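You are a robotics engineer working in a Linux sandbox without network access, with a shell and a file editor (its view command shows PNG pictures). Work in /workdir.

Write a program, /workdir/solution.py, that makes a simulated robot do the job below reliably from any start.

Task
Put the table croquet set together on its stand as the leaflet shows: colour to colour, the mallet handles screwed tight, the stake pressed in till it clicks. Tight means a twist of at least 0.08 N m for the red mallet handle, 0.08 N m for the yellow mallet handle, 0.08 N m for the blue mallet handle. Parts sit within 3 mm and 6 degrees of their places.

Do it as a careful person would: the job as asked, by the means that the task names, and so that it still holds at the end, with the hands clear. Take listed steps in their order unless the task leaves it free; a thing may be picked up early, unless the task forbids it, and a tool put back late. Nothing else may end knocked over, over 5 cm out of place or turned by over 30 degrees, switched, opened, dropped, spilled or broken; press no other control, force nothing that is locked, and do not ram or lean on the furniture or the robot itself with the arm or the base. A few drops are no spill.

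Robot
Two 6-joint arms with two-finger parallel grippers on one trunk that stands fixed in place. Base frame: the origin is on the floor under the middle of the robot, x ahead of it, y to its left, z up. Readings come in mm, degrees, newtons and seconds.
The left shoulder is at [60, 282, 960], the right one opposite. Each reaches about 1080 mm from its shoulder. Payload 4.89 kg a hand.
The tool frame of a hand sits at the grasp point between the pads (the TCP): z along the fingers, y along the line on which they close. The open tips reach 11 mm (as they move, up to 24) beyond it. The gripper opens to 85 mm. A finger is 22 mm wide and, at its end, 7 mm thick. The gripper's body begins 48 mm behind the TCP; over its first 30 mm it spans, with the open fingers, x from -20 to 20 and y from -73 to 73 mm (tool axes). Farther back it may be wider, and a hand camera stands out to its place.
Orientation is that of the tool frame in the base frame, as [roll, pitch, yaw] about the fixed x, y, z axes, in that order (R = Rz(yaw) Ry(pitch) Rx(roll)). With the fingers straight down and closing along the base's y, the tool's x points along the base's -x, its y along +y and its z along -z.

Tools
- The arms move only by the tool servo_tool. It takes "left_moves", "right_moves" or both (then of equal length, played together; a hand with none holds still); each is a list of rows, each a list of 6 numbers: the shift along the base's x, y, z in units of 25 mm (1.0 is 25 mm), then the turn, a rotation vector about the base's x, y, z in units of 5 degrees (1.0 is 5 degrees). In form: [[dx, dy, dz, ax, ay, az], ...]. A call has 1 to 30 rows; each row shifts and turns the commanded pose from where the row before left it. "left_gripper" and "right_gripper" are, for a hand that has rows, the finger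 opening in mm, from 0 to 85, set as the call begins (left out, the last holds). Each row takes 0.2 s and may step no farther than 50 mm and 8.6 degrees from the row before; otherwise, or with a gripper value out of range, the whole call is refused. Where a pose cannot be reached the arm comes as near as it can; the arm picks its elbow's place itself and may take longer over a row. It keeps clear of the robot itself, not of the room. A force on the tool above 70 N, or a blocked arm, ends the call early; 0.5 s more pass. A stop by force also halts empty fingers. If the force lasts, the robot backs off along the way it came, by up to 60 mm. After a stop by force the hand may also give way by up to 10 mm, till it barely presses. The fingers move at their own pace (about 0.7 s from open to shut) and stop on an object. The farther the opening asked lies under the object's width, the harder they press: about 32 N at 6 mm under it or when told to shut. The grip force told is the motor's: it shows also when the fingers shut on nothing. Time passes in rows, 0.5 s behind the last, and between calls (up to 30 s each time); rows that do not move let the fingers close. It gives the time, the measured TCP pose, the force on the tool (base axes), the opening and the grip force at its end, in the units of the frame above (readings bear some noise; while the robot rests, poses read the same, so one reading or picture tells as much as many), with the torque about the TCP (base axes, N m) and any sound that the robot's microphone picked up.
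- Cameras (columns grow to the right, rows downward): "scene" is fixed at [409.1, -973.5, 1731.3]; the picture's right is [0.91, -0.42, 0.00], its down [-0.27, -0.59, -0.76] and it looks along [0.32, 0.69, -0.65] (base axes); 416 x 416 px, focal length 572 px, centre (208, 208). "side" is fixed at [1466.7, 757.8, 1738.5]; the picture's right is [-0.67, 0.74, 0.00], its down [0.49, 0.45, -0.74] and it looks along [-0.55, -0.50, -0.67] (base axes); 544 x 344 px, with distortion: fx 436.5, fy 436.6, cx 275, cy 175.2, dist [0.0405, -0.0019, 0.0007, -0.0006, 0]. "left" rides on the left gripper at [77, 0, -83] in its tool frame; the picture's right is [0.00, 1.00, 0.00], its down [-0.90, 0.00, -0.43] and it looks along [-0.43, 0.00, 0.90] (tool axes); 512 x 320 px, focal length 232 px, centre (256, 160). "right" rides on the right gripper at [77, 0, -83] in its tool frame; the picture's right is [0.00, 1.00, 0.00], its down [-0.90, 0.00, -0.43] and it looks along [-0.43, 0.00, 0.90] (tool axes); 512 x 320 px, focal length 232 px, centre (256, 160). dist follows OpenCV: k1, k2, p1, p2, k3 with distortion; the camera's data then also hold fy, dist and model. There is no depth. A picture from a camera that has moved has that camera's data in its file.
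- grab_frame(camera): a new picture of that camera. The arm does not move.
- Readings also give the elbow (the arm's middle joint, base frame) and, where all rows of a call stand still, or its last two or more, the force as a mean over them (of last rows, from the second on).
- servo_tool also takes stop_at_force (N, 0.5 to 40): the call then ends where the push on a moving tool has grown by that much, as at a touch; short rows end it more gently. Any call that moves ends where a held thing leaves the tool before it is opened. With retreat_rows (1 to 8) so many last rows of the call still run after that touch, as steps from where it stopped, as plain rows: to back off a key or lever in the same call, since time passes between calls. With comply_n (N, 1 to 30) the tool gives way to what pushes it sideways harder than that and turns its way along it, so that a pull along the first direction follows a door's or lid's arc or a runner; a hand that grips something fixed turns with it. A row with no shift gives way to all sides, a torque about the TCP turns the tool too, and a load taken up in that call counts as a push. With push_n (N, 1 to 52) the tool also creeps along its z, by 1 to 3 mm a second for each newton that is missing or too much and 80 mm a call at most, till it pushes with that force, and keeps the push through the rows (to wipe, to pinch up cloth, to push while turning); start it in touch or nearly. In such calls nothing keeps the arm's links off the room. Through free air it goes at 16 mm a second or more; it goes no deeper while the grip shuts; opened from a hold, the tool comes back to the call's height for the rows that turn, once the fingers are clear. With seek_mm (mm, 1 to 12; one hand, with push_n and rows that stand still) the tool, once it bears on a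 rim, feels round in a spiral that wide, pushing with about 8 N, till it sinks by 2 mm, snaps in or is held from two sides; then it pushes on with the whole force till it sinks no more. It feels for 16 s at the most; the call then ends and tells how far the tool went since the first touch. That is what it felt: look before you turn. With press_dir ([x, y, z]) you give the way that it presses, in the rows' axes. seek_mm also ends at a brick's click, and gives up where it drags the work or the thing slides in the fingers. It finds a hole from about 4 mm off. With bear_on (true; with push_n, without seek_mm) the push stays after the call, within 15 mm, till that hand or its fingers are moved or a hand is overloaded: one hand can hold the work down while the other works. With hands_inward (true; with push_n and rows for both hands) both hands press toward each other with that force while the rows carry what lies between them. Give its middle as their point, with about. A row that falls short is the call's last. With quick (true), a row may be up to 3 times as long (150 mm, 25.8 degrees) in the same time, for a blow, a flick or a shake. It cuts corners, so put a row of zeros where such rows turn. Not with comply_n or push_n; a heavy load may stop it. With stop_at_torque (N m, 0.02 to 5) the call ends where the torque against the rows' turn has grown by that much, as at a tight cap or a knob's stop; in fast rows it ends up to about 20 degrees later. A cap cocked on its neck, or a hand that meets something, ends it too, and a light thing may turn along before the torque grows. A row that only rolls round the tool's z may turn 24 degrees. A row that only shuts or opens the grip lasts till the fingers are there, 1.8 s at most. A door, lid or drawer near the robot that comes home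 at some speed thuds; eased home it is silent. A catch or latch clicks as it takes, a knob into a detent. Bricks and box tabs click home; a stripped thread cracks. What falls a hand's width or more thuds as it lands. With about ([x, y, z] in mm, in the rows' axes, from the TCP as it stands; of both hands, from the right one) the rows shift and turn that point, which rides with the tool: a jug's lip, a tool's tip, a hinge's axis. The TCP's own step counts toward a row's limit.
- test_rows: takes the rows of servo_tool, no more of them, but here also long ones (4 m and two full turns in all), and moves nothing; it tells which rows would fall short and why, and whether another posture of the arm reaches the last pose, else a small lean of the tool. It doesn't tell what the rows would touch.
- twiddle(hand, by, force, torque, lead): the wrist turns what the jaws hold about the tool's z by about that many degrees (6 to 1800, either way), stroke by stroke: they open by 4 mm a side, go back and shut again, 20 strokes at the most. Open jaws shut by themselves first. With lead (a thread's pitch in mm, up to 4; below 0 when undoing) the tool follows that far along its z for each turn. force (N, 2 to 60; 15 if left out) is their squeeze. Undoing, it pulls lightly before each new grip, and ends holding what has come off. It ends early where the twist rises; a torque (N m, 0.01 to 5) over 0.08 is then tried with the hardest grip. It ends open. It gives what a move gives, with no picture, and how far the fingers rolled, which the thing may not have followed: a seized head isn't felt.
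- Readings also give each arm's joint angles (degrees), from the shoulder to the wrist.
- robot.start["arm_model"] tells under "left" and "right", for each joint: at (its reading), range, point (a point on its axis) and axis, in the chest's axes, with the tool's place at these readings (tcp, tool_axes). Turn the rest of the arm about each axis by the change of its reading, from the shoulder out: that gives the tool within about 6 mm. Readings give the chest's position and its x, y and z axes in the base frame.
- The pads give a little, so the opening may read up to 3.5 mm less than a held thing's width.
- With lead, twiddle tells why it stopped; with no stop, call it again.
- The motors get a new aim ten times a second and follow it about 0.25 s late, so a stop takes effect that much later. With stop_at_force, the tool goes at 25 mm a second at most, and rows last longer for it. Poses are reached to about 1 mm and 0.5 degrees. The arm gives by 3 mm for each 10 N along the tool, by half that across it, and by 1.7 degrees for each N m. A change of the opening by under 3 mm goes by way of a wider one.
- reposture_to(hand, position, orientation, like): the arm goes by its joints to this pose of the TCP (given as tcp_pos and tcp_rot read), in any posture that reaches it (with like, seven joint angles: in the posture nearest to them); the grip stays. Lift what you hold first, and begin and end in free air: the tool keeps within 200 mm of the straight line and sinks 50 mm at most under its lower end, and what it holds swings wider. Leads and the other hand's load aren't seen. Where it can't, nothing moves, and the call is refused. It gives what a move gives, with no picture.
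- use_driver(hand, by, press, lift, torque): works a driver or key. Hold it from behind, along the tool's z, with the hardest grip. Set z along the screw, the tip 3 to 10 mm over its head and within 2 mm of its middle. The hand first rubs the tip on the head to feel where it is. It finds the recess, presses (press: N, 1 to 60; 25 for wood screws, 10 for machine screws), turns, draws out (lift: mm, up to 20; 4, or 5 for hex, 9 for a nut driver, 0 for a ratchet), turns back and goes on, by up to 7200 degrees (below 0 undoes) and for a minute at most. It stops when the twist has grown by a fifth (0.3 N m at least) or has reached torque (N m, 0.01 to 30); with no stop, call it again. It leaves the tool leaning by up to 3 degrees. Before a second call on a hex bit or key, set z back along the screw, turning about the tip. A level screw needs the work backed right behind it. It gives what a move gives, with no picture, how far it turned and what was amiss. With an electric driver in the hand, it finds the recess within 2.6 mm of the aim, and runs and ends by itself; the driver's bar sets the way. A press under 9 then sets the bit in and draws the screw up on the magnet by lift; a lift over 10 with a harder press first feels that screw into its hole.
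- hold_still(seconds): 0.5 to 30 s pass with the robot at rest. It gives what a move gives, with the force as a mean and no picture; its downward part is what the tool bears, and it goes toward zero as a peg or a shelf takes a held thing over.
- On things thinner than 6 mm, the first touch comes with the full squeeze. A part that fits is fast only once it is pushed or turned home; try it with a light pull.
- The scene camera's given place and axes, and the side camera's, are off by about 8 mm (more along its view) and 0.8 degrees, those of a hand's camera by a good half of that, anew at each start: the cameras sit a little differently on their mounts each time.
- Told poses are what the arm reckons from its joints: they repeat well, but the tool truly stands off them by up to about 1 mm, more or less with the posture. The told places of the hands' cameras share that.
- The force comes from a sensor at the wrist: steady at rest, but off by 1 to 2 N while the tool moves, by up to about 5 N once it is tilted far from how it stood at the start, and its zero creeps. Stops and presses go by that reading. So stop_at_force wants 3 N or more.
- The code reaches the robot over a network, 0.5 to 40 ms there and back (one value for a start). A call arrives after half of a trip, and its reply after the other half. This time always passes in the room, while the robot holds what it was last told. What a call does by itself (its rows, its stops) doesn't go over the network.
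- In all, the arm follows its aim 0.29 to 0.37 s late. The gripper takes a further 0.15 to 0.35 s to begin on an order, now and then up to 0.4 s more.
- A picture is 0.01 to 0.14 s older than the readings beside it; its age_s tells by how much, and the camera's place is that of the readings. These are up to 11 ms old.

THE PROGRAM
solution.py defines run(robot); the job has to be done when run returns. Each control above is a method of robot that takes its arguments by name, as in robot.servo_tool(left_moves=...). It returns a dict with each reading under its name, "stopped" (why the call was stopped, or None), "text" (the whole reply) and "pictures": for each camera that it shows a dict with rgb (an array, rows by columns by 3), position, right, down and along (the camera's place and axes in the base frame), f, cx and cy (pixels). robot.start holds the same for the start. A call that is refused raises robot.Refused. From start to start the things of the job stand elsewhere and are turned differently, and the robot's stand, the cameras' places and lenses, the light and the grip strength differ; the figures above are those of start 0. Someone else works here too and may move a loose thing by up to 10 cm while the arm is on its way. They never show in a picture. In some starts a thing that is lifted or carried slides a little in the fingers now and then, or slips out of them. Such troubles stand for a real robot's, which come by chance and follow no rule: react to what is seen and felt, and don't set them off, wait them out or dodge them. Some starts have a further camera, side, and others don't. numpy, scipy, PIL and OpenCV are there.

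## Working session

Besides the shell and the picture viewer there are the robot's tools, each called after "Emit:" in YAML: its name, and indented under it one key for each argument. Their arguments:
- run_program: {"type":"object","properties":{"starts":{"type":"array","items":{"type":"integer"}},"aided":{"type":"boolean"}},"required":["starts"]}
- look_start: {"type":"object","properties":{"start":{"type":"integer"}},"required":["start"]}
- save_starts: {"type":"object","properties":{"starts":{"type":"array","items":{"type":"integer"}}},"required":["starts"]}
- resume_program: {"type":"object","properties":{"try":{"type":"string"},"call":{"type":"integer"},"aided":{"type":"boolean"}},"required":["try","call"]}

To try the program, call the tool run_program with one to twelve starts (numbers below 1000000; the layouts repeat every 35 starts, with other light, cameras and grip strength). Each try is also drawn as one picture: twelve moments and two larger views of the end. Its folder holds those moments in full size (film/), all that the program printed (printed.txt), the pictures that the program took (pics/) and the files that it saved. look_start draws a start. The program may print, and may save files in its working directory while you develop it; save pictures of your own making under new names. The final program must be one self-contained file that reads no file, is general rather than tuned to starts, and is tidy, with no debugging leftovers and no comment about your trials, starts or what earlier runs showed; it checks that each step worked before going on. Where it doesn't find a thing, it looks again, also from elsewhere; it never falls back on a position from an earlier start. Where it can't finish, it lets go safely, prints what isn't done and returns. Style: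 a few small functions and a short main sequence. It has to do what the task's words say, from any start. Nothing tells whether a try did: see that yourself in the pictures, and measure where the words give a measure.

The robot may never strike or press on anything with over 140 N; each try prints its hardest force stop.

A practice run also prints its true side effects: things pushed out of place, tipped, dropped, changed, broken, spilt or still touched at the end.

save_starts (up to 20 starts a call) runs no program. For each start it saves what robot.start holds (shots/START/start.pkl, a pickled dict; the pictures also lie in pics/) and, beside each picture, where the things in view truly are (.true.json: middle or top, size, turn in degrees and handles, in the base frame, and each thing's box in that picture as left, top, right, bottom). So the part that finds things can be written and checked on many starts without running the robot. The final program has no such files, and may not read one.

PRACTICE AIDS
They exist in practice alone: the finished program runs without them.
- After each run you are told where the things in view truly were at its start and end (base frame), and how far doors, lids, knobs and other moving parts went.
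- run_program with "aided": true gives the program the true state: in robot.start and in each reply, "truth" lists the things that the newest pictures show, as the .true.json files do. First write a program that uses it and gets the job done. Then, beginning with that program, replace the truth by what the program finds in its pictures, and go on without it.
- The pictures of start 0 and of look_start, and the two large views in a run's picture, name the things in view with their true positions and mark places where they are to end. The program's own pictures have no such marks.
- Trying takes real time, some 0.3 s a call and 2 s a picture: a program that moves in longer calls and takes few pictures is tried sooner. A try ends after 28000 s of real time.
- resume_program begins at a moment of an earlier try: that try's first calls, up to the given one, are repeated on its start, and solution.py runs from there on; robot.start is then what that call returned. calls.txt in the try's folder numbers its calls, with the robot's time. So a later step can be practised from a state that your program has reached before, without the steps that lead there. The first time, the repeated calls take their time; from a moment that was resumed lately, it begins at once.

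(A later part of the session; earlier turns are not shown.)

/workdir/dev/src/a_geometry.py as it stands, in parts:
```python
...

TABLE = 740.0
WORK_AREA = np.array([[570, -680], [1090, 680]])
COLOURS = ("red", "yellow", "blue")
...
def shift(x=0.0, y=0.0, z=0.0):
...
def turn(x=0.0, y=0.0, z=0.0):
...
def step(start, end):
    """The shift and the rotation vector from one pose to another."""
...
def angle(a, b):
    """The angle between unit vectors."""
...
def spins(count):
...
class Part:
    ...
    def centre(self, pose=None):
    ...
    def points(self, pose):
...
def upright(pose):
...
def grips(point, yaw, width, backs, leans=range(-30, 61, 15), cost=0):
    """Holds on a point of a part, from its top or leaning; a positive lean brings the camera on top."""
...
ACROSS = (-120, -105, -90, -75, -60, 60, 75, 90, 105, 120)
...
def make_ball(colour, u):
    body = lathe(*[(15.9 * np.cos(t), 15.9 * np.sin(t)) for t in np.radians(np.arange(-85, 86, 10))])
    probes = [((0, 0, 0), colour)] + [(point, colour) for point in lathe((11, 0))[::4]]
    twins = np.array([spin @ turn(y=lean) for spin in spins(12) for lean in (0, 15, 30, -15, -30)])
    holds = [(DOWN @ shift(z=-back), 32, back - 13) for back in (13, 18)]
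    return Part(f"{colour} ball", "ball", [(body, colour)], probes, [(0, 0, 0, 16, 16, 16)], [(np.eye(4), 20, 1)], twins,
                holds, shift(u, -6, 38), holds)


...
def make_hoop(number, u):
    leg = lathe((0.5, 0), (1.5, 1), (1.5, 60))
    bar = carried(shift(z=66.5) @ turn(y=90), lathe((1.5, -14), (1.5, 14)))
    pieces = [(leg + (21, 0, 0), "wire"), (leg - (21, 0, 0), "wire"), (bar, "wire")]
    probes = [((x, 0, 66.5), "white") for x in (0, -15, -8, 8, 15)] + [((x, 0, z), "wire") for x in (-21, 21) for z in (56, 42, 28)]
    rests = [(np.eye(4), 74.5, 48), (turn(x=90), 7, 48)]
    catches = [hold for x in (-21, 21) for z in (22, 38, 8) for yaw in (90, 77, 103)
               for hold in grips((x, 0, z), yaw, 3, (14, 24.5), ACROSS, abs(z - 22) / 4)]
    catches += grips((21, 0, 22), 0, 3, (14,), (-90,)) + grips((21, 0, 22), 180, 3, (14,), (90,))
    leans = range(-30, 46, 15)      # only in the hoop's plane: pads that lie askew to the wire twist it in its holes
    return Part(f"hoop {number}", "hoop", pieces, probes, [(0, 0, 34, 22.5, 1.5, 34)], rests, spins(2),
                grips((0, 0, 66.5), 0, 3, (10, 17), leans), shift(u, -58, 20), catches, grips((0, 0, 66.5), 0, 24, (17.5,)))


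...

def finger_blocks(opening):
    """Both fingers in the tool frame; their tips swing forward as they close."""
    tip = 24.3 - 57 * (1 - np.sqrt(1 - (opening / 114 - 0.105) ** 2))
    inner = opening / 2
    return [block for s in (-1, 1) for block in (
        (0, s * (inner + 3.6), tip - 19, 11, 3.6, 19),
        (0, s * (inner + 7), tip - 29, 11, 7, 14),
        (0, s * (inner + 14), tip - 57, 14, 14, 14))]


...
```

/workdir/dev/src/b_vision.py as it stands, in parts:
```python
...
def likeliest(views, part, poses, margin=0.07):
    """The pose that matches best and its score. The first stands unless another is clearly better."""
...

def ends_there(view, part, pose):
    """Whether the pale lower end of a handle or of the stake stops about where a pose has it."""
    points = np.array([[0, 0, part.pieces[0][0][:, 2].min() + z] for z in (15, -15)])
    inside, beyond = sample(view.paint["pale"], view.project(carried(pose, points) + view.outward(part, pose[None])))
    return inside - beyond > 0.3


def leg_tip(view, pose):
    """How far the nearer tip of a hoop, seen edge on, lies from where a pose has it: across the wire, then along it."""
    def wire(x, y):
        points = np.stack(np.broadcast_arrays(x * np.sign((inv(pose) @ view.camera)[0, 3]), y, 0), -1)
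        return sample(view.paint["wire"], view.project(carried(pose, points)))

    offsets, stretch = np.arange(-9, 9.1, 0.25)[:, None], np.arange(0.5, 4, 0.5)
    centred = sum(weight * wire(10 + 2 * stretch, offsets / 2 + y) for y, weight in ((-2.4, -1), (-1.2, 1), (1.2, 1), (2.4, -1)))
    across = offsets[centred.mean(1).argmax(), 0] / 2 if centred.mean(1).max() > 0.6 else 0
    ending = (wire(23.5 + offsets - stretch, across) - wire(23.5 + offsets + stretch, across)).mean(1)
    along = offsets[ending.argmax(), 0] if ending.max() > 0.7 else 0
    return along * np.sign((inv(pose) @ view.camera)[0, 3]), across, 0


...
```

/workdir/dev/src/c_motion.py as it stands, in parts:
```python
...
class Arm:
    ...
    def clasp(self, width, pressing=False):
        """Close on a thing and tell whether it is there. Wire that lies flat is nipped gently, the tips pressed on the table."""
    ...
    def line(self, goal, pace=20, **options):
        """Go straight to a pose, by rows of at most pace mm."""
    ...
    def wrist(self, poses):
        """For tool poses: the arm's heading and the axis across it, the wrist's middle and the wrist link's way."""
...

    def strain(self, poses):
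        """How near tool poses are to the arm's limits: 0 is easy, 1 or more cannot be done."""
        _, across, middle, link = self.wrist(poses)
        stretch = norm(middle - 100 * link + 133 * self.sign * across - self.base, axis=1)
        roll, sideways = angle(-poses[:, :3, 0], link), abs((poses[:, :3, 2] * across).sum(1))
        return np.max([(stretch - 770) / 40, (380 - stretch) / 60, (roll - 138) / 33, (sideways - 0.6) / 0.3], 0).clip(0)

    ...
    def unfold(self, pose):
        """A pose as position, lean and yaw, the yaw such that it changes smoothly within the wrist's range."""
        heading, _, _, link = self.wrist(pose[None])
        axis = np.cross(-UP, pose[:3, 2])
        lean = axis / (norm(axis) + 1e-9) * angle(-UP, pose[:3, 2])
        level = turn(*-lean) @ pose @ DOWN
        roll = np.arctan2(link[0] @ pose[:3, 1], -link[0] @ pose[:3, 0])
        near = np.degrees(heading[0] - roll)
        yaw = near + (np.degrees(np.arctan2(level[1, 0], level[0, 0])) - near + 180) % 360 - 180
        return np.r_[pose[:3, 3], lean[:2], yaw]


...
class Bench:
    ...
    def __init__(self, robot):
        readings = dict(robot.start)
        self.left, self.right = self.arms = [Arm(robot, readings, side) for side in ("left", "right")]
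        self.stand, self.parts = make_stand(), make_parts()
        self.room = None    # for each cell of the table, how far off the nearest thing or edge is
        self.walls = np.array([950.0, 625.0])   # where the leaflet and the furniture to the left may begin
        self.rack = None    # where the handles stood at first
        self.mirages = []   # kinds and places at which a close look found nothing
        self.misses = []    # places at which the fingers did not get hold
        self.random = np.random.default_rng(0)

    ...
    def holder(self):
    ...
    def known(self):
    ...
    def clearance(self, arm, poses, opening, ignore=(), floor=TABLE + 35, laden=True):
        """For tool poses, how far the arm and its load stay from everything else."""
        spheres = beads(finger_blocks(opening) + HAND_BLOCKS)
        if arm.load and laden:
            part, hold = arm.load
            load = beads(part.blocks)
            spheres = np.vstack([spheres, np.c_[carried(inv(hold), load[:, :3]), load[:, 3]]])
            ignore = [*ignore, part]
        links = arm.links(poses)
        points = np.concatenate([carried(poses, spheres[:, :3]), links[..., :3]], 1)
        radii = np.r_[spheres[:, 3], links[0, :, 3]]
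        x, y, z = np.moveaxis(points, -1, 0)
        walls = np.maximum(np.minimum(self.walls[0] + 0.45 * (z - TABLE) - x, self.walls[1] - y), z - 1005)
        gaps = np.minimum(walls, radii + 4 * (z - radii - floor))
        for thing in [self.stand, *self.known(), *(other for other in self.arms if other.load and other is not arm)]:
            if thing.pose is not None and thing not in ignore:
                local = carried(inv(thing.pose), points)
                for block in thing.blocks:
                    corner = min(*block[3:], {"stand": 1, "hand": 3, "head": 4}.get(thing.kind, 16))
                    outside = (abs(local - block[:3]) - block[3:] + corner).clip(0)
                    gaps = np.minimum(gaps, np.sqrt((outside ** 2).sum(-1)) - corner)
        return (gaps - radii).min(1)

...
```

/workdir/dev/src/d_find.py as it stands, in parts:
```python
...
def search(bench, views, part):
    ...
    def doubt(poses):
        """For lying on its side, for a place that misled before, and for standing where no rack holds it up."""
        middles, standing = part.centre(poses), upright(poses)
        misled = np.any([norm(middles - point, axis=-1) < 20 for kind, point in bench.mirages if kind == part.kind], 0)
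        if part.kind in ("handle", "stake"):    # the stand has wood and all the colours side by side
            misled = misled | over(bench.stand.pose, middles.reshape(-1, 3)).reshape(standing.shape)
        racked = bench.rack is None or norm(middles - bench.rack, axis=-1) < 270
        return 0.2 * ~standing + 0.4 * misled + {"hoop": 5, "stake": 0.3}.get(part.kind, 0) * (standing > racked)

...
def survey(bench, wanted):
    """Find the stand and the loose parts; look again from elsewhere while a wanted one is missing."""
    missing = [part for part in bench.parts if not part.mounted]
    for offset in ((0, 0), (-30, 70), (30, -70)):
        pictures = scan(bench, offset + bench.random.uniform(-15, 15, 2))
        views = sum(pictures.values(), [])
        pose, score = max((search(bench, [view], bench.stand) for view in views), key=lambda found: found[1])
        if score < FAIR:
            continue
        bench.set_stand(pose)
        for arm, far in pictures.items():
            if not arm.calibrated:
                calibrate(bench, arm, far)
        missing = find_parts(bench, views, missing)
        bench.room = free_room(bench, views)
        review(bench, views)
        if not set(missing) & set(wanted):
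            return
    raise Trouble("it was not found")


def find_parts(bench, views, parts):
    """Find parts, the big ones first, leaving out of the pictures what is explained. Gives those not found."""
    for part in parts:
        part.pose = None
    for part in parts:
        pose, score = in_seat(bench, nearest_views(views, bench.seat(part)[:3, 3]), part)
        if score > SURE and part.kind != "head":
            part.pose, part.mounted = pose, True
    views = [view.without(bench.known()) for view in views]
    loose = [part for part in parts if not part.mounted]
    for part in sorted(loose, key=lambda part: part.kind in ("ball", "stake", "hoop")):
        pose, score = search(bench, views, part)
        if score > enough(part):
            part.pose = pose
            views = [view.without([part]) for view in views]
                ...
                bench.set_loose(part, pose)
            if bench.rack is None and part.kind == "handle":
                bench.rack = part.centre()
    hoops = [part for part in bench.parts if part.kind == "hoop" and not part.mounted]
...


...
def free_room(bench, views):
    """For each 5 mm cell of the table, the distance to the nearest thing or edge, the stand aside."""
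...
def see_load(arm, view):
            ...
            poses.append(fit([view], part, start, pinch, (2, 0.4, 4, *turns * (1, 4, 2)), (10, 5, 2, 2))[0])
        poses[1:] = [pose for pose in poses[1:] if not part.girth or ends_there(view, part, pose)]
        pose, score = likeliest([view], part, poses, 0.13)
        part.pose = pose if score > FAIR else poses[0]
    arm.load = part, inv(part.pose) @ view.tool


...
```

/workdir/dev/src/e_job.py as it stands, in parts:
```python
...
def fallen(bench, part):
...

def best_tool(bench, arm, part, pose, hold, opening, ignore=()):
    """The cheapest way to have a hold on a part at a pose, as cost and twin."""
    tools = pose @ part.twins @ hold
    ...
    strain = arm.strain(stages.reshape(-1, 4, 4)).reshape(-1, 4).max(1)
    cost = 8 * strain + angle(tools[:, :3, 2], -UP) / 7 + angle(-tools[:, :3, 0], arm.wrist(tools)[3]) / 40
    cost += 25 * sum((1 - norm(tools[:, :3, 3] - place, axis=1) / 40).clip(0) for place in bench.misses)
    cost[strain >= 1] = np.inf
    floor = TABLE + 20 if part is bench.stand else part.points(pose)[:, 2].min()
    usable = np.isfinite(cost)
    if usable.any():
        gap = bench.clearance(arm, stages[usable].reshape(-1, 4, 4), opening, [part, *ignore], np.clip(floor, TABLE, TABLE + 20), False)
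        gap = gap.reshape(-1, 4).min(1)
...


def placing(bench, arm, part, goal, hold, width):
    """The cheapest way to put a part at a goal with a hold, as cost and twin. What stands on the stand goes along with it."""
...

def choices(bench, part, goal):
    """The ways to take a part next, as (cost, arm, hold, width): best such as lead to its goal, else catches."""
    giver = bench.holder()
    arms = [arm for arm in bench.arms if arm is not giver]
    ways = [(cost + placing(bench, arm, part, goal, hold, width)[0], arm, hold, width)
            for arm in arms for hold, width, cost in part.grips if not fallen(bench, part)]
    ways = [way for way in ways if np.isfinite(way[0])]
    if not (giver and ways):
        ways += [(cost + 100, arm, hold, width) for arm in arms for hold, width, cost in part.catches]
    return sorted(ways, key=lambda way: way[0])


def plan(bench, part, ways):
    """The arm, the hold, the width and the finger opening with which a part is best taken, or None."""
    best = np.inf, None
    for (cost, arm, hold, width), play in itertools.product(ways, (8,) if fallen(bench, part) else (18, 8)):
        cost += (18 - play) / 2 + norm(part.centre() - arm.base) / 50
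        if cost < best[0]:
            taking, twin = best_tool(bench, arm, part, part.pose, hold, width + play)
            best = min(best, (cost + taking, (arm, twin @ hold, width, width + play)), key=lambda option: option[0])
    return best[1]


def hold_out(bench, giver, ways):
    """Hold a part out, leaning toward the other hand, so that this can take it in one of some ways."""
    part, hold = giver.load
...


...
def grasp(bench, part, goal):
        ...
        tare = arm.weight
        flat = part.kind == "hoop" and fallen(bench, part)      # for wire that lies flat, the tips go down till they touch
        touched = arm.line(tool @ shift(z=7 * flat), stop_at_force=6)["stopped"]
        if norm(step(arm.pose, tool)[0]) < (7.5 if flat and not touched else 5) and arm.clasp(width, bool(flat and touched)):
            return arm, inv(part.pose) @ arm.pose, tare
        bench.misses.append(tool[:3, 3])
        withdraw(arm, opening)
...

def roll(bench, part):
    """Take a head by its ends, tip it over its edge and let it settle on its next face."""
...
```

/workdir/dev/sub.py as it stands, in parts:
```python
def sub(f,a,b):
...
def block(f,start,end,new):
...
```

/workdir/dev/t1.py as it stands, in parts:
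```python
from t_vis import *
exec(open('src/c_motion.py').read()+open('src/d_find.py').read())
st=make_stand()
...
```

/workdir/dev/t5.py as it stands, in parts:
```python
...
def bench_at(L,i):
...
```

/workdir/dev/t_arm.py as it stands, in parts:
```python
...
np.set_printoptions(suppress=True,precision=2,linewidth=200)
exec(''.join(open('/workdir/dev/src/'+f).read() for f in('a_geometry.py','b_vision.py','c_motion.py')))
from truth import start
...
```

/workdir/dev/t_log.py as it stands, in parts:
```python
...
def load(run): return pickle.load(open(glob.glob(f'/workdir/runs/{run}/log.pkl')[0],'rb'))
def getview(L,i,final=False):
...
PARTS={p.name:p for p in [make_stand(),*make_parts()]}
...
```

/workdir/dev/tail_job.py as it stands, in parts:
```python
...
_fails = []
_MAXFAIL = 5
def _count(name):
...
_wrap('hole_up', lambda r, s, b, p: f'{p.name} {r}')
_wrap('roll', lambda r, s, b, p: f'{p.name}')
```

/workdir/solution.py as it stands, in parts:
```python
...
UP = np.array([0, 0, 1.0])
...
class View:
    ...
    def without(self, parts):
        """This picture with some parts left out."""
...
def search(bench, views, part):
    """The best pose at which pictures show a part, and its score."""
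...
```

```bash
cd /workdir/dev; cat > e1.py <<'E'
from sub import *
block('b_vision.py','def ends_there(','def leg_tip(view','')
sub('d_find.py','''        poses[1:] = [pose for pose in poses[1:] if not part.girth or ends_there(view, part, pose)]
        pose, score = likeliest([view], part, poses, 0.13)
''','''        pose, score = likeliest([view], part, poses, 0.25 if part.girth else 0.13)
''')
sub('a_geometry.py','''32, back - 13) for back in (13, 18)]''','''32, cost) for back, cost in ((17, 0), (19.5, 8))]''')
sub('a_geometry.py','''    rests = [(np.eye(4), 74.5, 48), (turn(x=90), 7, 48)]
    catches = [hold for x in (-21, 21) for z in (22, 38, 8) for yaw in (90, 77, 103)
               for hold in grips((x, 0, z), yaw, 3, (14, 24.5), ACROSS, abs(z - 22) / 4)]''',
'''    rests = [(np.eye(4), 74.5, 48)] + [(turn(x=tilt), height, 48) for tilt, height in ((90, 7), (90, 24), (77, 24), (103, 9))]
    catches = [hold for x in (-21, 21) for z in (22, 30, 38, 8) for yaw in (90, 77, 103)
               for hold in grips((x, 0, z), yaw, 3, (14, 19, 24.5), ACROSS, abs(z - 22) / 4)]''')
sub('a_geometry.py','''grips((0, 0, 66.5), 0, 3, (10, 17), leans)''','''grips((0, 0, 66.5), 0, 3, (-2, 10, 17), leans)''')
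sub('a_geometry.py','''def finger_blocks(opening):''','''def make_rack(parts):
    """The blocks in which the handles, the hoops and the stake stand at first, all in line with the hoops."""
    sizes = {"handle": (30, 12, 8), "hoop": (31, 9, 8), "stake": (12, 12, 8)}
    standing = [part for part in parts if part.kind in sizes and upright(part.pose) and not part.mounted]
    pose = next((part.pose for part in standing if part.kind == "hoop"), np.eye(4))
    blocks = [(*(inv(pose) @ part.pose @ shift(z=7))[:3, 3], *sizes[part.kind]) for part in standing]
    return Part("rack", "stand", [], [], blocks, [], spins(1), [], pose=pose)


def finger_blocks(opening):''')
sub('c_motion.py','''        self.rack = None    # where the handles stood at first
''','''        self.origin = None  # where the handles stood at first
        self.rack = make_rack([])
''')
sub('c_motion.py','''for thing in [self.stand, *self.known(),''','''for thing in [self.stand, self.rack, *self.known(),''')
sub('d_find.py','''bench.rack is None or norm(middles - bench.rack, axis=-1) < 270''','''bench.origin is None or norm(middles - bench.origin, axis=-1) < 270''')
sub('d_find.py','''            if bench.rack is None and part.kind == "handle":
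                bench.rack = part.centre()''','''            if bench.origin is None and part.kind == "handle":
                bench.origin = part.centre()''')
sub('d_find.py','''        bench.room = free_room(bench, views)
''','''        bench.room = free_room(bench, views)
        if not any(part.done for part in bench.parts):
            bench.rack = make_rack(bench.known())
''')
# roll
sub('c_motion.py','''    def strain(self, poses):''','''    def roll(self, poses):
        """For tool poses, how far the hand is turned about its own axis from the middle of its range."""
        link = self.wrist(poses)[3]
        return np.degrees(np.arctan2((link * poses[:, :3, 1]).sum(1), -(link * poses[:, :3, 0]).sum(1)))

    def strain(self, poses):''')
sub('c_motion.py','''roll, sideways = angle(-poses[:, :3, 0], link), abs(''','''roll, sideways = abs(self.roll(poses)), abs(''')
sub('c_motion.py','''        heading, _, _, link = self.wrist(pose[None])
        axis''','''        axis''')
sub('c_motion.py','''        roll = np.arctan2(link[0] @ pose[:3, 1], -link[0] @ pose[:3, 0])
        near = np.degrees(heading[0] - roll)
''','''        near = np.degrees(self.wrist(pose[None])[0][0]) - self.roll(pose[None])[0]
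''')
sub('e_job.py','''def best_tool(bench, arm, part, pose, hold, opening, ignore=()):
    """The cheapest way to have a hold on a part at a pose, as cost and twin."""''','''def best_tool(bench, arm, part, pose, hold, opening, ignore=(), roll=0):
    """The cheapest way to have a hold on a part at a pose, the hand turned to near a roll, as cost and twin."""''')
sub('e_job.py','''angle(-tools[:, :3, 0], arm.wrist(tools)[3]) / 40''','''abs(arm.roll(tools) - roll) / 40''')
sub('e_job.py','''    floor = TABLE + 20 if part is bench.stand else part.points(pose)[:, 2].min()
''','''    lowest = part.points(pose)[:, 2].min() + BOARD * (part.kind == "ball")      # a ball may lie against a board's edge
    floor = TABLE + 20 if part is bench.stand else np.clip(lowest, TABLE, TABLE + BOARD)
''')
sub('e_job.py','''[part, *ignore], np.clip(floor, TABLE, TABLE + 20), False)''','''[part, *ignore], floor, False)''')
sub('a_geometry.py','''TABLE = 740.0
''','''TABLE, BOARD = 740.0, 8.0       # the table's height, and the thickness of the boards on it
''')
block('e_job.py','def choices(','def hold_out(','''def choices(bench, part, goal):
    """The ways to take a part next, as (cost, arm, hold, width, roll at the goal): best such as lead there, else catches."""
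    giver = bench.holder()
    arms, ways = [arm for arm in bench.arms if arm is not giver], []
    for arm, (hold, width, cost) in itertools.product(arms, [] if fallen(bench, part) else part.grips):
        effort, twin = placing(bench, arm, part, goal, hold, width)
        if np.isfinite(effort):
            ways.append((cost + effort, arm, hold, width, arm.roll((goal @ twin @ hold)[None])[0]))
    if not (giver and ways):
        ways += [(cost + 100, arm, hold, width, 0) for arm in arms for hold, width, cost in part.catches]
    return sorted(ways, key=lambda way: way[0])


def plan(bench, part, ways):
    """The arm, the hold, the width and the finger opening with which a part is best taken, or None."""
    best = np.inf, None
    for (cost, arm, hold, width, roll), play in itertools.product(ways, (8,) if fallen(bench, part) else (18, 8)):
        cost += (18 - play) / 2 + norm(part.centre() - arm.base) / 50
        if cost < best[0]:
            taking, twin = best_tool(bench, arm, part, part.pose, hold, width + play, roll=roll)
            best = min(best, (cost + taking, (arm, twin @ hold, width, width + play)), key=lambda option: option[0])
    return best[1]


''')
sub('e_job.py','''        flat = part.kind == "hoop" and fallen(bench, part)      # for wire that lies flat, the tips go down till they touch
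        touched = arm.line(tool @ shift(z=7 * flat), stop_at_force=6)["stopped"]
        if norm(step(arm.pose, tool)[0]) < (7.5 if flat and not touched else 5) and arm.clasp(width, bool(flat and touched)):
            return arm, inv(part.pose) @ arm.pose, tare
''','''        flat = part.kind == "hoop" and fallen(bench, part) and abs(hold[1, 3]) > 20     # then the tips go down till they touch
        touched = arm.line(tool @ shift(z=7 * flat), stop_at_force=6)["stopped"]
        if norm(step(arm.pose, tool)[0]) < (7.5 if flat and not touched else 5):
            if tare - arm.weight > 2.5 and not fallen(bench, part):     # closing would drag what the tips rest on
                arm.line(arm.pose @ shift(z=-3))
            if arm.clasp(width, bool(flat and touched)):
                return arm, inv(part.pose) @ arm.pose, tare
''')
sub('e_job.py','''def roll(bench, part):''','''def tip_over(bench, part):''')
sub('e_job.py','''        roll(bench, part)''','''        tip_over(bench, part)''')
E
python3 e1.py; sed -i "s/_wrap('roll'/_wrap('tip_over'/; s/^_MAXFAIL = 5/_MAXFAIL = 9/" tail_job.py; cat sub.py; cat tail_only.py; cat tail_rdrop.py; cat t15.py; grep -n 'rack' *.py | head
```

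```text
def sub(f,a,b):
    p='/workdir/dev/src/'+f; s=open(p).read(); assert s.count(a)==1,(f,a,s.count(a)); open(p,'w').write(s.replace(a,b))
def block(f,start,end,new):
    p='/workdir/dev/src/'+f; s=open(p).read(); i=s.index(start); j=s.index(end,i+1) if end else len(s); open(p,'w').write(s[:i]+new+s[j:])
_next_part = next_part
def next_part(bench):
    return next((p for p in bench.parts if p.kind in _KINDS and not p.done and p.failures < PATIENCE), None)
_KINDS = ('hoop',)
_follow = Arm.follow
_PENDING = None
def _drop_follow(self, poses, opening=None, **options):
    global _PENDING
    if _PENDING is None:
        rng = np.random.default_rng(int(abs(self.robot.start['left_tcp_pos'][0]) * 10) + _SEED)
        _PENDING = {n: int(rng.integers(3, 30)) for n in _DROP}; note('DROPS', _PENDING)
    if self.load and self.load[0].name in _PENDING:
        name = self.load[0].name
        if _PENDING[name] < len(poses) or 'stop_at_force' in options:
            k = _PENDING.pop(name) * ('stop_at_force' not in options)
            if k: _follow(self, poses[:k], opening, **options)
            note('INJECT drop', name, self.pose[:3, 3]); self.load = None
            _follow(self, poses[k:k + 3 * ('stop_at_force' not in options)] if 'stop_at_force' not in options else [self.pose], self.opening + 8); self.rows([np.zeros(6)] * 5); self.rows([np.r_[0, 0, 1, 0, 0, 0]] * 2); self.grip(0)
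            raise Trouble('it slipped out of the fingers')
        _PENDING[name] -= len(poses)
    return _follow(self, poses, opening, **options)
Arm.follow = _drop_follow
_next_part = next_part
def next_part(bench):
    heads = {p.name.split()[0]: p.done for p in bench.parts if p.kind == 'head'}
    return next((p for p in bench.parts if p.name in _NAMES and not p.done and p.failures < PATIENCE and (p.kind != 'handle' or heads[p.name.split()[0]])), None)
def inspect(bench): pass
def _noscrew(bench, part): pass
FINISH['handle'] = _noscrew
PATIENCE = 4
_MAXFAIL = 40
_SEED = 0
_NAMES = ('red mallet head', 'yellow mallet head', 'blue mallet head', 'hoop 1', 'hoop 2', 'hoop 3', 'hoop 4', 'stake')
_DROP = [n for n in _NAMES if n not in ('hoop 1', 'hoop 3')]
# first surveys: is everything found?
from t5 import *
import multiprocessing as mp, time
def job(d):
    L=pickle.load(open(d,'rb')); V=L['views']
    if not V[0]['truth'] or len(V)<11: return ''
    views=[getview(L,k,True) for k in range(6)]; T=alltruth(L,range(6)); b=Bench(R); t0=time.process_time()
    pose,score=max((search(b,[v],b.stand) for v in views),key=lambda f:f[1]); b.stand.pose=pose; e=norm(terr(b.stand,pose,T)[0])
    b.stand.pose=V[10]['poses']['stand']; find_parts(b,views,b.parts)
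    bad=[(p.name,None if p.pose is None else round(norm(terr(p,p.pose,T)[0]))) for p in b.parts if p.pose is None or norm(terr(p,p.pose,T)[0])>8]
    return f"{d.split('/')[3][-9:]} {score:.2f} {e:.0f} {time.process_time()-t0:.0f}s {bad or ''}; "
if __name__=='__main__': print(''.join(mp.Pool(2).map(job,sorted(glob.glob('/workdir/runs/03[034]*/log.pkl')+glob.glob('/workdir/runs/02[27]*/log.pkl')))))
e1.py:15:sub('a_geometry.py','''def finger_blocks(opening):''','''def make_rack(parts):
e1.py:21:    return Part("rack", "stand", [], [], blocks, [], spins(1), [], pose=pose)
e1.py:25:sub('c_motion.py','''        self.rack = None    # where the handles stood at first
e1.py:27:        self.rack = make_rack([])
e1.py:29:sub('c_motion.py','''for thing in [self.stand, *self.known(),''','''for thing in [self.stand, self.rack, *self.known(),''')
e1.py:30:sub('d_find.py','''bench.rack is None or norm(middles - bench.rack, axis=-1) < 270''','''bench.origin is None or norm(middles - bench.origin, axis=-1) < 270''')
e1.py:31:sub('d_find.py','''            if bench.rack is None and part.kind == "handle":
e1.py:32:                bench.rack = part.centre()''','''            if bench.origin is None and part.kind == "handle":
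e1.py:37:            bench.rack = make_rack(bench.known())
t11.py:15:    hs=[np.array(t['centre']) for t in V[0]['truth']+V[3]['truth']+V[4]['truth']+V[1]['truth'] if 'handle' in t['name']]; b.rack=hs[0] if hs else None
```

```bash
cd /workdir/dev; sed -i 's/b.rack=hs/b.origin=hs/' t11.py; sed -i "s/runs\/03\[034\]\*/runs\/03[035]*/; s/+glob.glob('\/workdir\/runs\/02\[27\]\*\/log.pkl')//" t15.py; time python3 t15.py; cat > /tmp/x.py <<'E'
from t5 import *
L=load('035_start236')
for rng in (range(87,93),range(93,99),range(99,105),range(73,79)):
    b=bench_at(L,rng[0]); views=[getview(L,k,True) for k in rng]
    p=PARTS['hoop 4']; b.origin=np.array([800,-240,850.])
    r=search(b,[v.without([q for q in b.known() if q.kind!='hoop' or rng[0]>80 and q.name!='hoop 4']) for v in views],p); print(r[1],p.centre(r[0]),angle(r[0][:3,2],UP))
E
python3 - < /tmp/x.py; python3 build.py tail_log.py tail_job.py tail_only.py; python3 -c "import ast;ast.parse(open('/workdir/solution.py').read())"
```

```text
_start214 0.75 2 23s ; _start220 0.67 1 20s ; _start222 0.85 1 21s ; _start225 0.78 1 18s ; _start226 0.83 0 22s [('hoop 4', 835)]; _start228 0.82 0 19s ; _start229 0.83 0 19s ; _start230 0.89 0 21s ; _start231 0.79 1 19s ; _start232 0.82 0 19s ; _start234 0.84 1 19s ; _start235 0.87 1 17s ; _start236 0.84 1 21s ; _start237 0.78 0 19s ; _start238 0.86 1 17s ; _start239 0.83 1 21s ; _start214 0.73 2 18s ; _start220 0.66 0 16s ; _start226 0.84 0 17s ; _start228 0.82 0 17s ; _start229 0.84 0 20s ; _start236 0.85 1 16s ; _start237 0.77 0 18s ; _start238 0.85 1 19s ; _start240 0.79 1 16s ; _start241 0.81 1 15s ; _start242 0.79 1 18s ; _start244 0.84 1 19s ; 
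0.9251464747058213 [ 692.3 -182.5  765.3] 90.00886475476541
0.9561033364161574 [ 692.5 -182.4  765.3] 90.01927701482673
0.9346696541745537 [ 692.4 -182.6  765.2] 90.02904850289598
0.4355669258731126 [ 729.8 -292.2  782. ] 0.012002314169615082
1628 lines
real	5m2.785s
user	8m54.382s
sys	0m4.900s
```

Emit:
run_program:
  starts: [236,242,228,237]
  aided: true

```text
start 236: the program ran to its end; ended at 248 s after 106 calls; force stops 0; side effects: none; picture: runs/036_start236/film.png
truly, at the start (base frame, mm): croquet stand middle [743.0, 41.0, 758.0], turned -178.0 degrees; red mallet head middle [716.0, 220.0, 753.0], turned -51.0 degrees; red croquet ball middle [623.0, 254.0, 756.0], turned -40.0 degrees; yellow mallet head middle [796.0, 551.0, 759.0], turned 106.0 degrees; yellow croquet ball middle [866.0, 168.0, 756.0], turned -17.0 degrees; blue mallet head middle [906.0, 500.0, 761.0], turned 110.0 degrees; blue croquet ball middle [918.0, 330.0, 764.0], turned -1.0 degrees; wire hoop middle [659.0, -183.0, 782.0], turned -91.0 degrees; wire hoop middle [734.0, -184.0, 782.0], turned -91.0 degrees; wire hoop middle [657.0, -293.0, 782.0], turned -91.0 degrees; wire hoop middle [732.0, -294.0, 782.0], turned -91.0 degrees; red mallet handle middle [844.0, -270.0, 849.0], turned -91.0 degrees; yellow mallet handle middle [845.0, -150.0, 849.0], turned -91.0 degrees; blue mallet handle middle [845.0, -210.0, 849.0], turned -91.0 degrees; striped stake middle [843.0, -330.0, 803.0], turned -91.0 degrees; croquet parts board middle [784.0, 419.0, 746.0], turned -84.0 degrees
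truly, at the end (base frame, mm): croquet stand middle [743.0, 41.0, 758.0], turned -178.0 degrees; red mallet head middle [716.0, 220.0, 753.0], turned -51.0 degrees; red croquet ball middle [623.0, 254.0, 756.0], turned -40.0 degrees; yellow mallet head middle [796.0, 551.0, 759.0], turned 106.0 degrees; yellow croquet ball middle [866.0, 168.0, 756.0], turned -17.0 degrees; blue mallet head middle [906.0, 500.0, 761.0], turned 110.0 degrees; blue croquet ball middle [918.0, 330.0, 764.0], turned -1.0 degrees; wire hoop middle [787.0, 101.0, 794.0], turned 2.0 degrees; wire hoop middle [846.0, 101.0, 794.0], turned 2.0 degrees; wire hoop middle [636.0, 95.0, 794.0], turned 2.0 degrees; wire hoop middle [694.0, 96.0, 794.0], turned 2.0 degrees; red mallet handle middle [843.0, -270.0, 849.0], turned -91.0 degrees; yellow mallet handle middle [845.0, -150.0, 849.0], turned -91.0 degrees; blue mallet handle middle [844.0, -210.0, 849.0], turned -91.0 degrees; striped stake middle [843.0, -330.0, 803.0], turned -91.0 degrees; croquet parts board middle [784.0, 419.0, 746.0], turned -84.0 degrees
Not done: red mallet head, yellow mallet head, blue mallet head, red ball, yellow ball, blue ball, red mallet handle, yellow mallet handle, blue mallet handle, stake

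start 242: the program ran to its end; ended at 238 s after 104 calls; force stops 0; side effects: none; picture: runs/036_start242/film.png
truly, at the start (base frame, mm): croquet stand middle [833.0, 19.0, 758.0], turned 81.0 degrees; red mallet head middle [845.0, 417.0, 761.0], turned 119.0 degrees; red croquet ball middle [694.0, 48.0, 756.0], turned 146.0 degrees; yellow mallet head middle [667.0, 387.0, 760.0], turned -151.0 degrees; yellow croquet ball middle [706.0, 302.0, 764.0], turned 70.0 degrees; blue mallet head middle [936.0, 361.0, 761.0], turned -97.0 degrees; blue croquet ball middle [999.0, 107.0, 756.0], turned 174.0 degrees; wire hoop middle [729.0, -285.0, 782.0], turned -90.0 degrees; wire hoop middle [804.0, -285.0, 782.0], turned -90.0 degrees; wire hoop middle [728.0, -395.0, 782.0], turned -90.0 degrees; wire hoop middle [803.0, -395.0, 782.0], turned -90.0 degrees; red mallet handle middle [915.0, -370.0, 849.0], turned -90.0 degrees; yellow mallet handle middle [915.0, -250.0, 849.0], turned -90.0 degrees; blue mallet handle middle [915.0, -310.0, 849.0], turned -90.0 degrees; striped stake middle [915.0, -430.0, 803.0], turned -90.0 degrees
truly, at the end (base frame, mm): croquet stand middle [833.0, 19.0, 758.0], turned 81.0 degrees; red mallet head middle [845.0, 417.0, 761.0], turned 119.0 degrees; red croquet ball middle [694.0, 48.0, 756.0], turned 146.0 degrees; yellow mallet head middle [667.0, 387.0, 760.0], turned -151.0 degrees; yellow croquet ball middle [706.0, 302.0, 764.0], turned 70.0 degrees; blue mallet head middle [936.0, 361.0, 761.0], turned -97.0 degrees; blue croquet ball middle [999.0, 107.0, 756.0], turned 174.0 degrees; wire hoop middle [881.0, -37.0, 794.0], turned -99.0 degrees; wire hoop middle [872.0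, -94.0, 794.0], turned -100.0 degrees; wire hoop middle [907.0, 113.0, 794.0], turned -99.0 degrees; wire hoop middle [897.0, 56.0, 794.0], turned -99.0 degrees; red mallet handle middle [911.0, -371.0, 849.0], turned -90.0 degrees; yellow mallet handle middle [912.0, -251.0, 849.0], turned -90.0 degrees; blue mallet handle middle [911.0, -311.0, 849.0], turned -90.0 degrees; striped stake middle [911.0, -431.0, 803.0], turned -90.0 degrees; croquet parts board middle [821.0, -340.0, 751.0], turned -90.0 degrees
truly, parts that move: toaster cancel button slides from 0 (shut) to 2 (open) mm: -0 at the start, -0 to -0 on the way, -0 at the end
Not done: red mallet head, yellow mallet head, blue mallet head, red ball, yellow ball, blue ball, red mallet handle, yellow mallet handle, blue mallet handle, stake

start 228: the program ran to its end; ended at 231 s after 105 calls; force stops 0; side effects: none; picture: runs/036_start228/film.png
truly, at the start (base frame, mm): croquet stand middle [749.0, 127.0, 758.0], turned -86.0 degrees; red mallet head middle [891.0, 264.0, 753.0], turned -92.0 degrees; red croquet ball middle [892.0, 588.0, 764.0], turned -45.0 degrees; yellow mallet head middle [964.0, 518.0, 761.0], turned 154.0 degrees; yellow croquet ball middle [803.0, 651.0, 756.0], turned -131.0 degrees; blue mallet head middle [660.0, 480.0, 758.0], turned -106.0 degrees; blue croquet ball middle [853.0, 353.0, 764.0], turned 91.0 degrees; wire hoop middle [720.0, -126.0, 782.0], turned -93.0 degrees; wire hoop middle [795.0, -130.0, 782.0], turned -93.0 degrees; wire hoop middle [714.0, -236.0, 782.0], turned -93.0 degrees; wire hoop middle [789.0, -240.0, 782.0], turned -93.0 degrees; red mallet handle middle [901.0, -222.0, 849.0], turned -93.0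 degrees; yellow mallet handle middle [908.0, -102.0, 849.0], turned -93.0 degrees; blue mallet handle middle [905.0, -162.0, 849.0], turned -93.0 degrees; striped stake middle [898.0, -282.0, 803.0], turned -93.0 degrees
truly, at the end (base frame, mm): croquet stand middle [749.0, 127.0, 758.0], turned -86.0 degrees; red mallet head middle [891.0, 264.0, 753.0], turned -92.0 degrees; red croquet ball middle [892.0, 588.0, 764.0], turned -45.0 degrees; yellow mallet head middle [964.0, 518.0, 761.0], turned 154.0 degrees; yellow croquet ball middle [803.0, 651.0, 756.0], turned -131.0 degrees; blue mallet head middle [660.0, 480.0, 758.0], turned -106.0 degrees; blue croquet ball middle [853.0, 353.0, 764.0], turned 91.0 degrees; wire hoop middle [684.0, 228.0, 794.0], turned -86.0 degrees; wire hoop middle [689.0, 169.0, 794.0], turned -86.0 degrees; wire hoop middle [693.0, 75.0, 794.0], turned -86.0 degrees; wire hoop middle [697.0, 18.0, 794.0], turned -86.0 degrees; red mallet handle middle [901.0, -222.0, 849.0], turned -93.0 degrees; yellow mallet handle middle [908.0, -102.0, 849.0], turned -93.0 degrees; blue mallet handle middle [905.0, -162.0, 849.0], turned -93.0 degrees; striped stake middle [898.0, -282.0, 803.0], turned -93.0 degrees; croquet parts board middle [825.0, 470.0, 746.0], turned -90.0 degrees
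Not done: red mallet head, yellow mallet head, blue mallet head, red ball, yellow ball, blue ball, red mallet handle, yellow mallet handle, blue mallet handle, stake

start 237: the program ran to its end; ended at 904 s after 335 calls; force stops 0; side effects: none; picture: runs/036_start237/film.png
truly, at the start (base frame, mm): croquet stand middle [852.0, 59.0, 758.0], turned 90.0 degrees; red mallet head middle [900.0, 416.0, 761.0], turned -31.0 degrees; red croquet ball middle [678.0, 167.0, 756.0], turned 14.0 degrees; yellow mallet head middle [634.0, 502.0, 758.0], turned -21.0 degrees; yellow croquet ball middle [783.0, 545.0, 756.0], turned -49.0 degrees; blue mallet head middle [604.0, 195.0, 753.0], turned 109.0 degrees; blue croquet ball middle [660.0, 317.0, 764.0], turned -116.0 degrees; wire hoop middle [679.0, -235.0, 782.0], turned -90.0 degrees; wire hoop middle [754.0, -235.0, 782.0], turned -90.0 degrees; wire hoop middle [678.0, -345.0, 782.0], turned -90.0 degrees; wire hoop middle [753.0, -345.0, 782.0], turned -90.0 degrees; red mallet handle middle [865.0, -320.0, 849.0], turned -90.0 degrees; yellow mallet handle middle [865.0, -200.0, 849.0], turned -90.0 degrees; blue mallet handle middle [865.0, -260.0, 849.0], turned -90.0 degrees; striped stake middle [865.0, -380.0, 803.0], turned -90.0 degrees; croquet parts board middle [775.0, -290.0, 751.0], turned -90.0 degrees
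truly, at the end (base frame, mm): croquet stand middle [852.0, 59.0, 758.0], turned 90.0 degrees; red mallet head middle [900.0, 416.0, 761.0], turned -31.0 degrees; red croquet ball middle [678.0, 167.0, 756.0], turned 14.0 degrees; yellow mallet head middle [634.0, 502.0, 758.0], turned -21.0 degrees; yellow croquet ball middle [783.0, 545.0, 756.0], turned -49.0 degrees; blue mallet head middle [604.0, 195.0, 753.0], turned 109.0 degrees; blue croquet ball middle [660.0, 317.0, 764.0], turned -116.0 degrees; wire hoop middle [911.0, 11.0, 794.0], turned 90.0 degrees; wire hoop middle [911.0, -47.0, 794.0], turned -90.0 degrees; wire hoop middle [911.0, 163.0, 794.0], turned -90.0 degrees; wire hoop middle [911.0, 105.0, 794.0], turned 90.0 degrees; red mallet handle middle [863.0, -320.0, 849.0], turned -90.0 degrees; yellow mallet handle middle [863.0, -200.0, 849.0], turned -90.0 degrees; blue mallet handle middle [863.0, -260.0, 849.0], turned -90.0 degrees; striped stake middle [863.0, -380.0, 803.0], turned -90.0 degrees; croquet parts board middle [775.0, 370.0, 746.0], turned -90.0 degrees
hoop 2: it slipped out of the fingers
hoop 3: it does not sit in its place
hoop 3: it slipped out of the fingers
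hoop 3: it slipped out of the fingers
hoop 3: no way was found to take it
hoop 3: it slipped out of the fingers
Not done: red mallet head, yellow mallet head, blue mallet head, red ball, yellow ball, blue ball, red mallet handle, yellow mallet handle, blue mallet handle, stake
```

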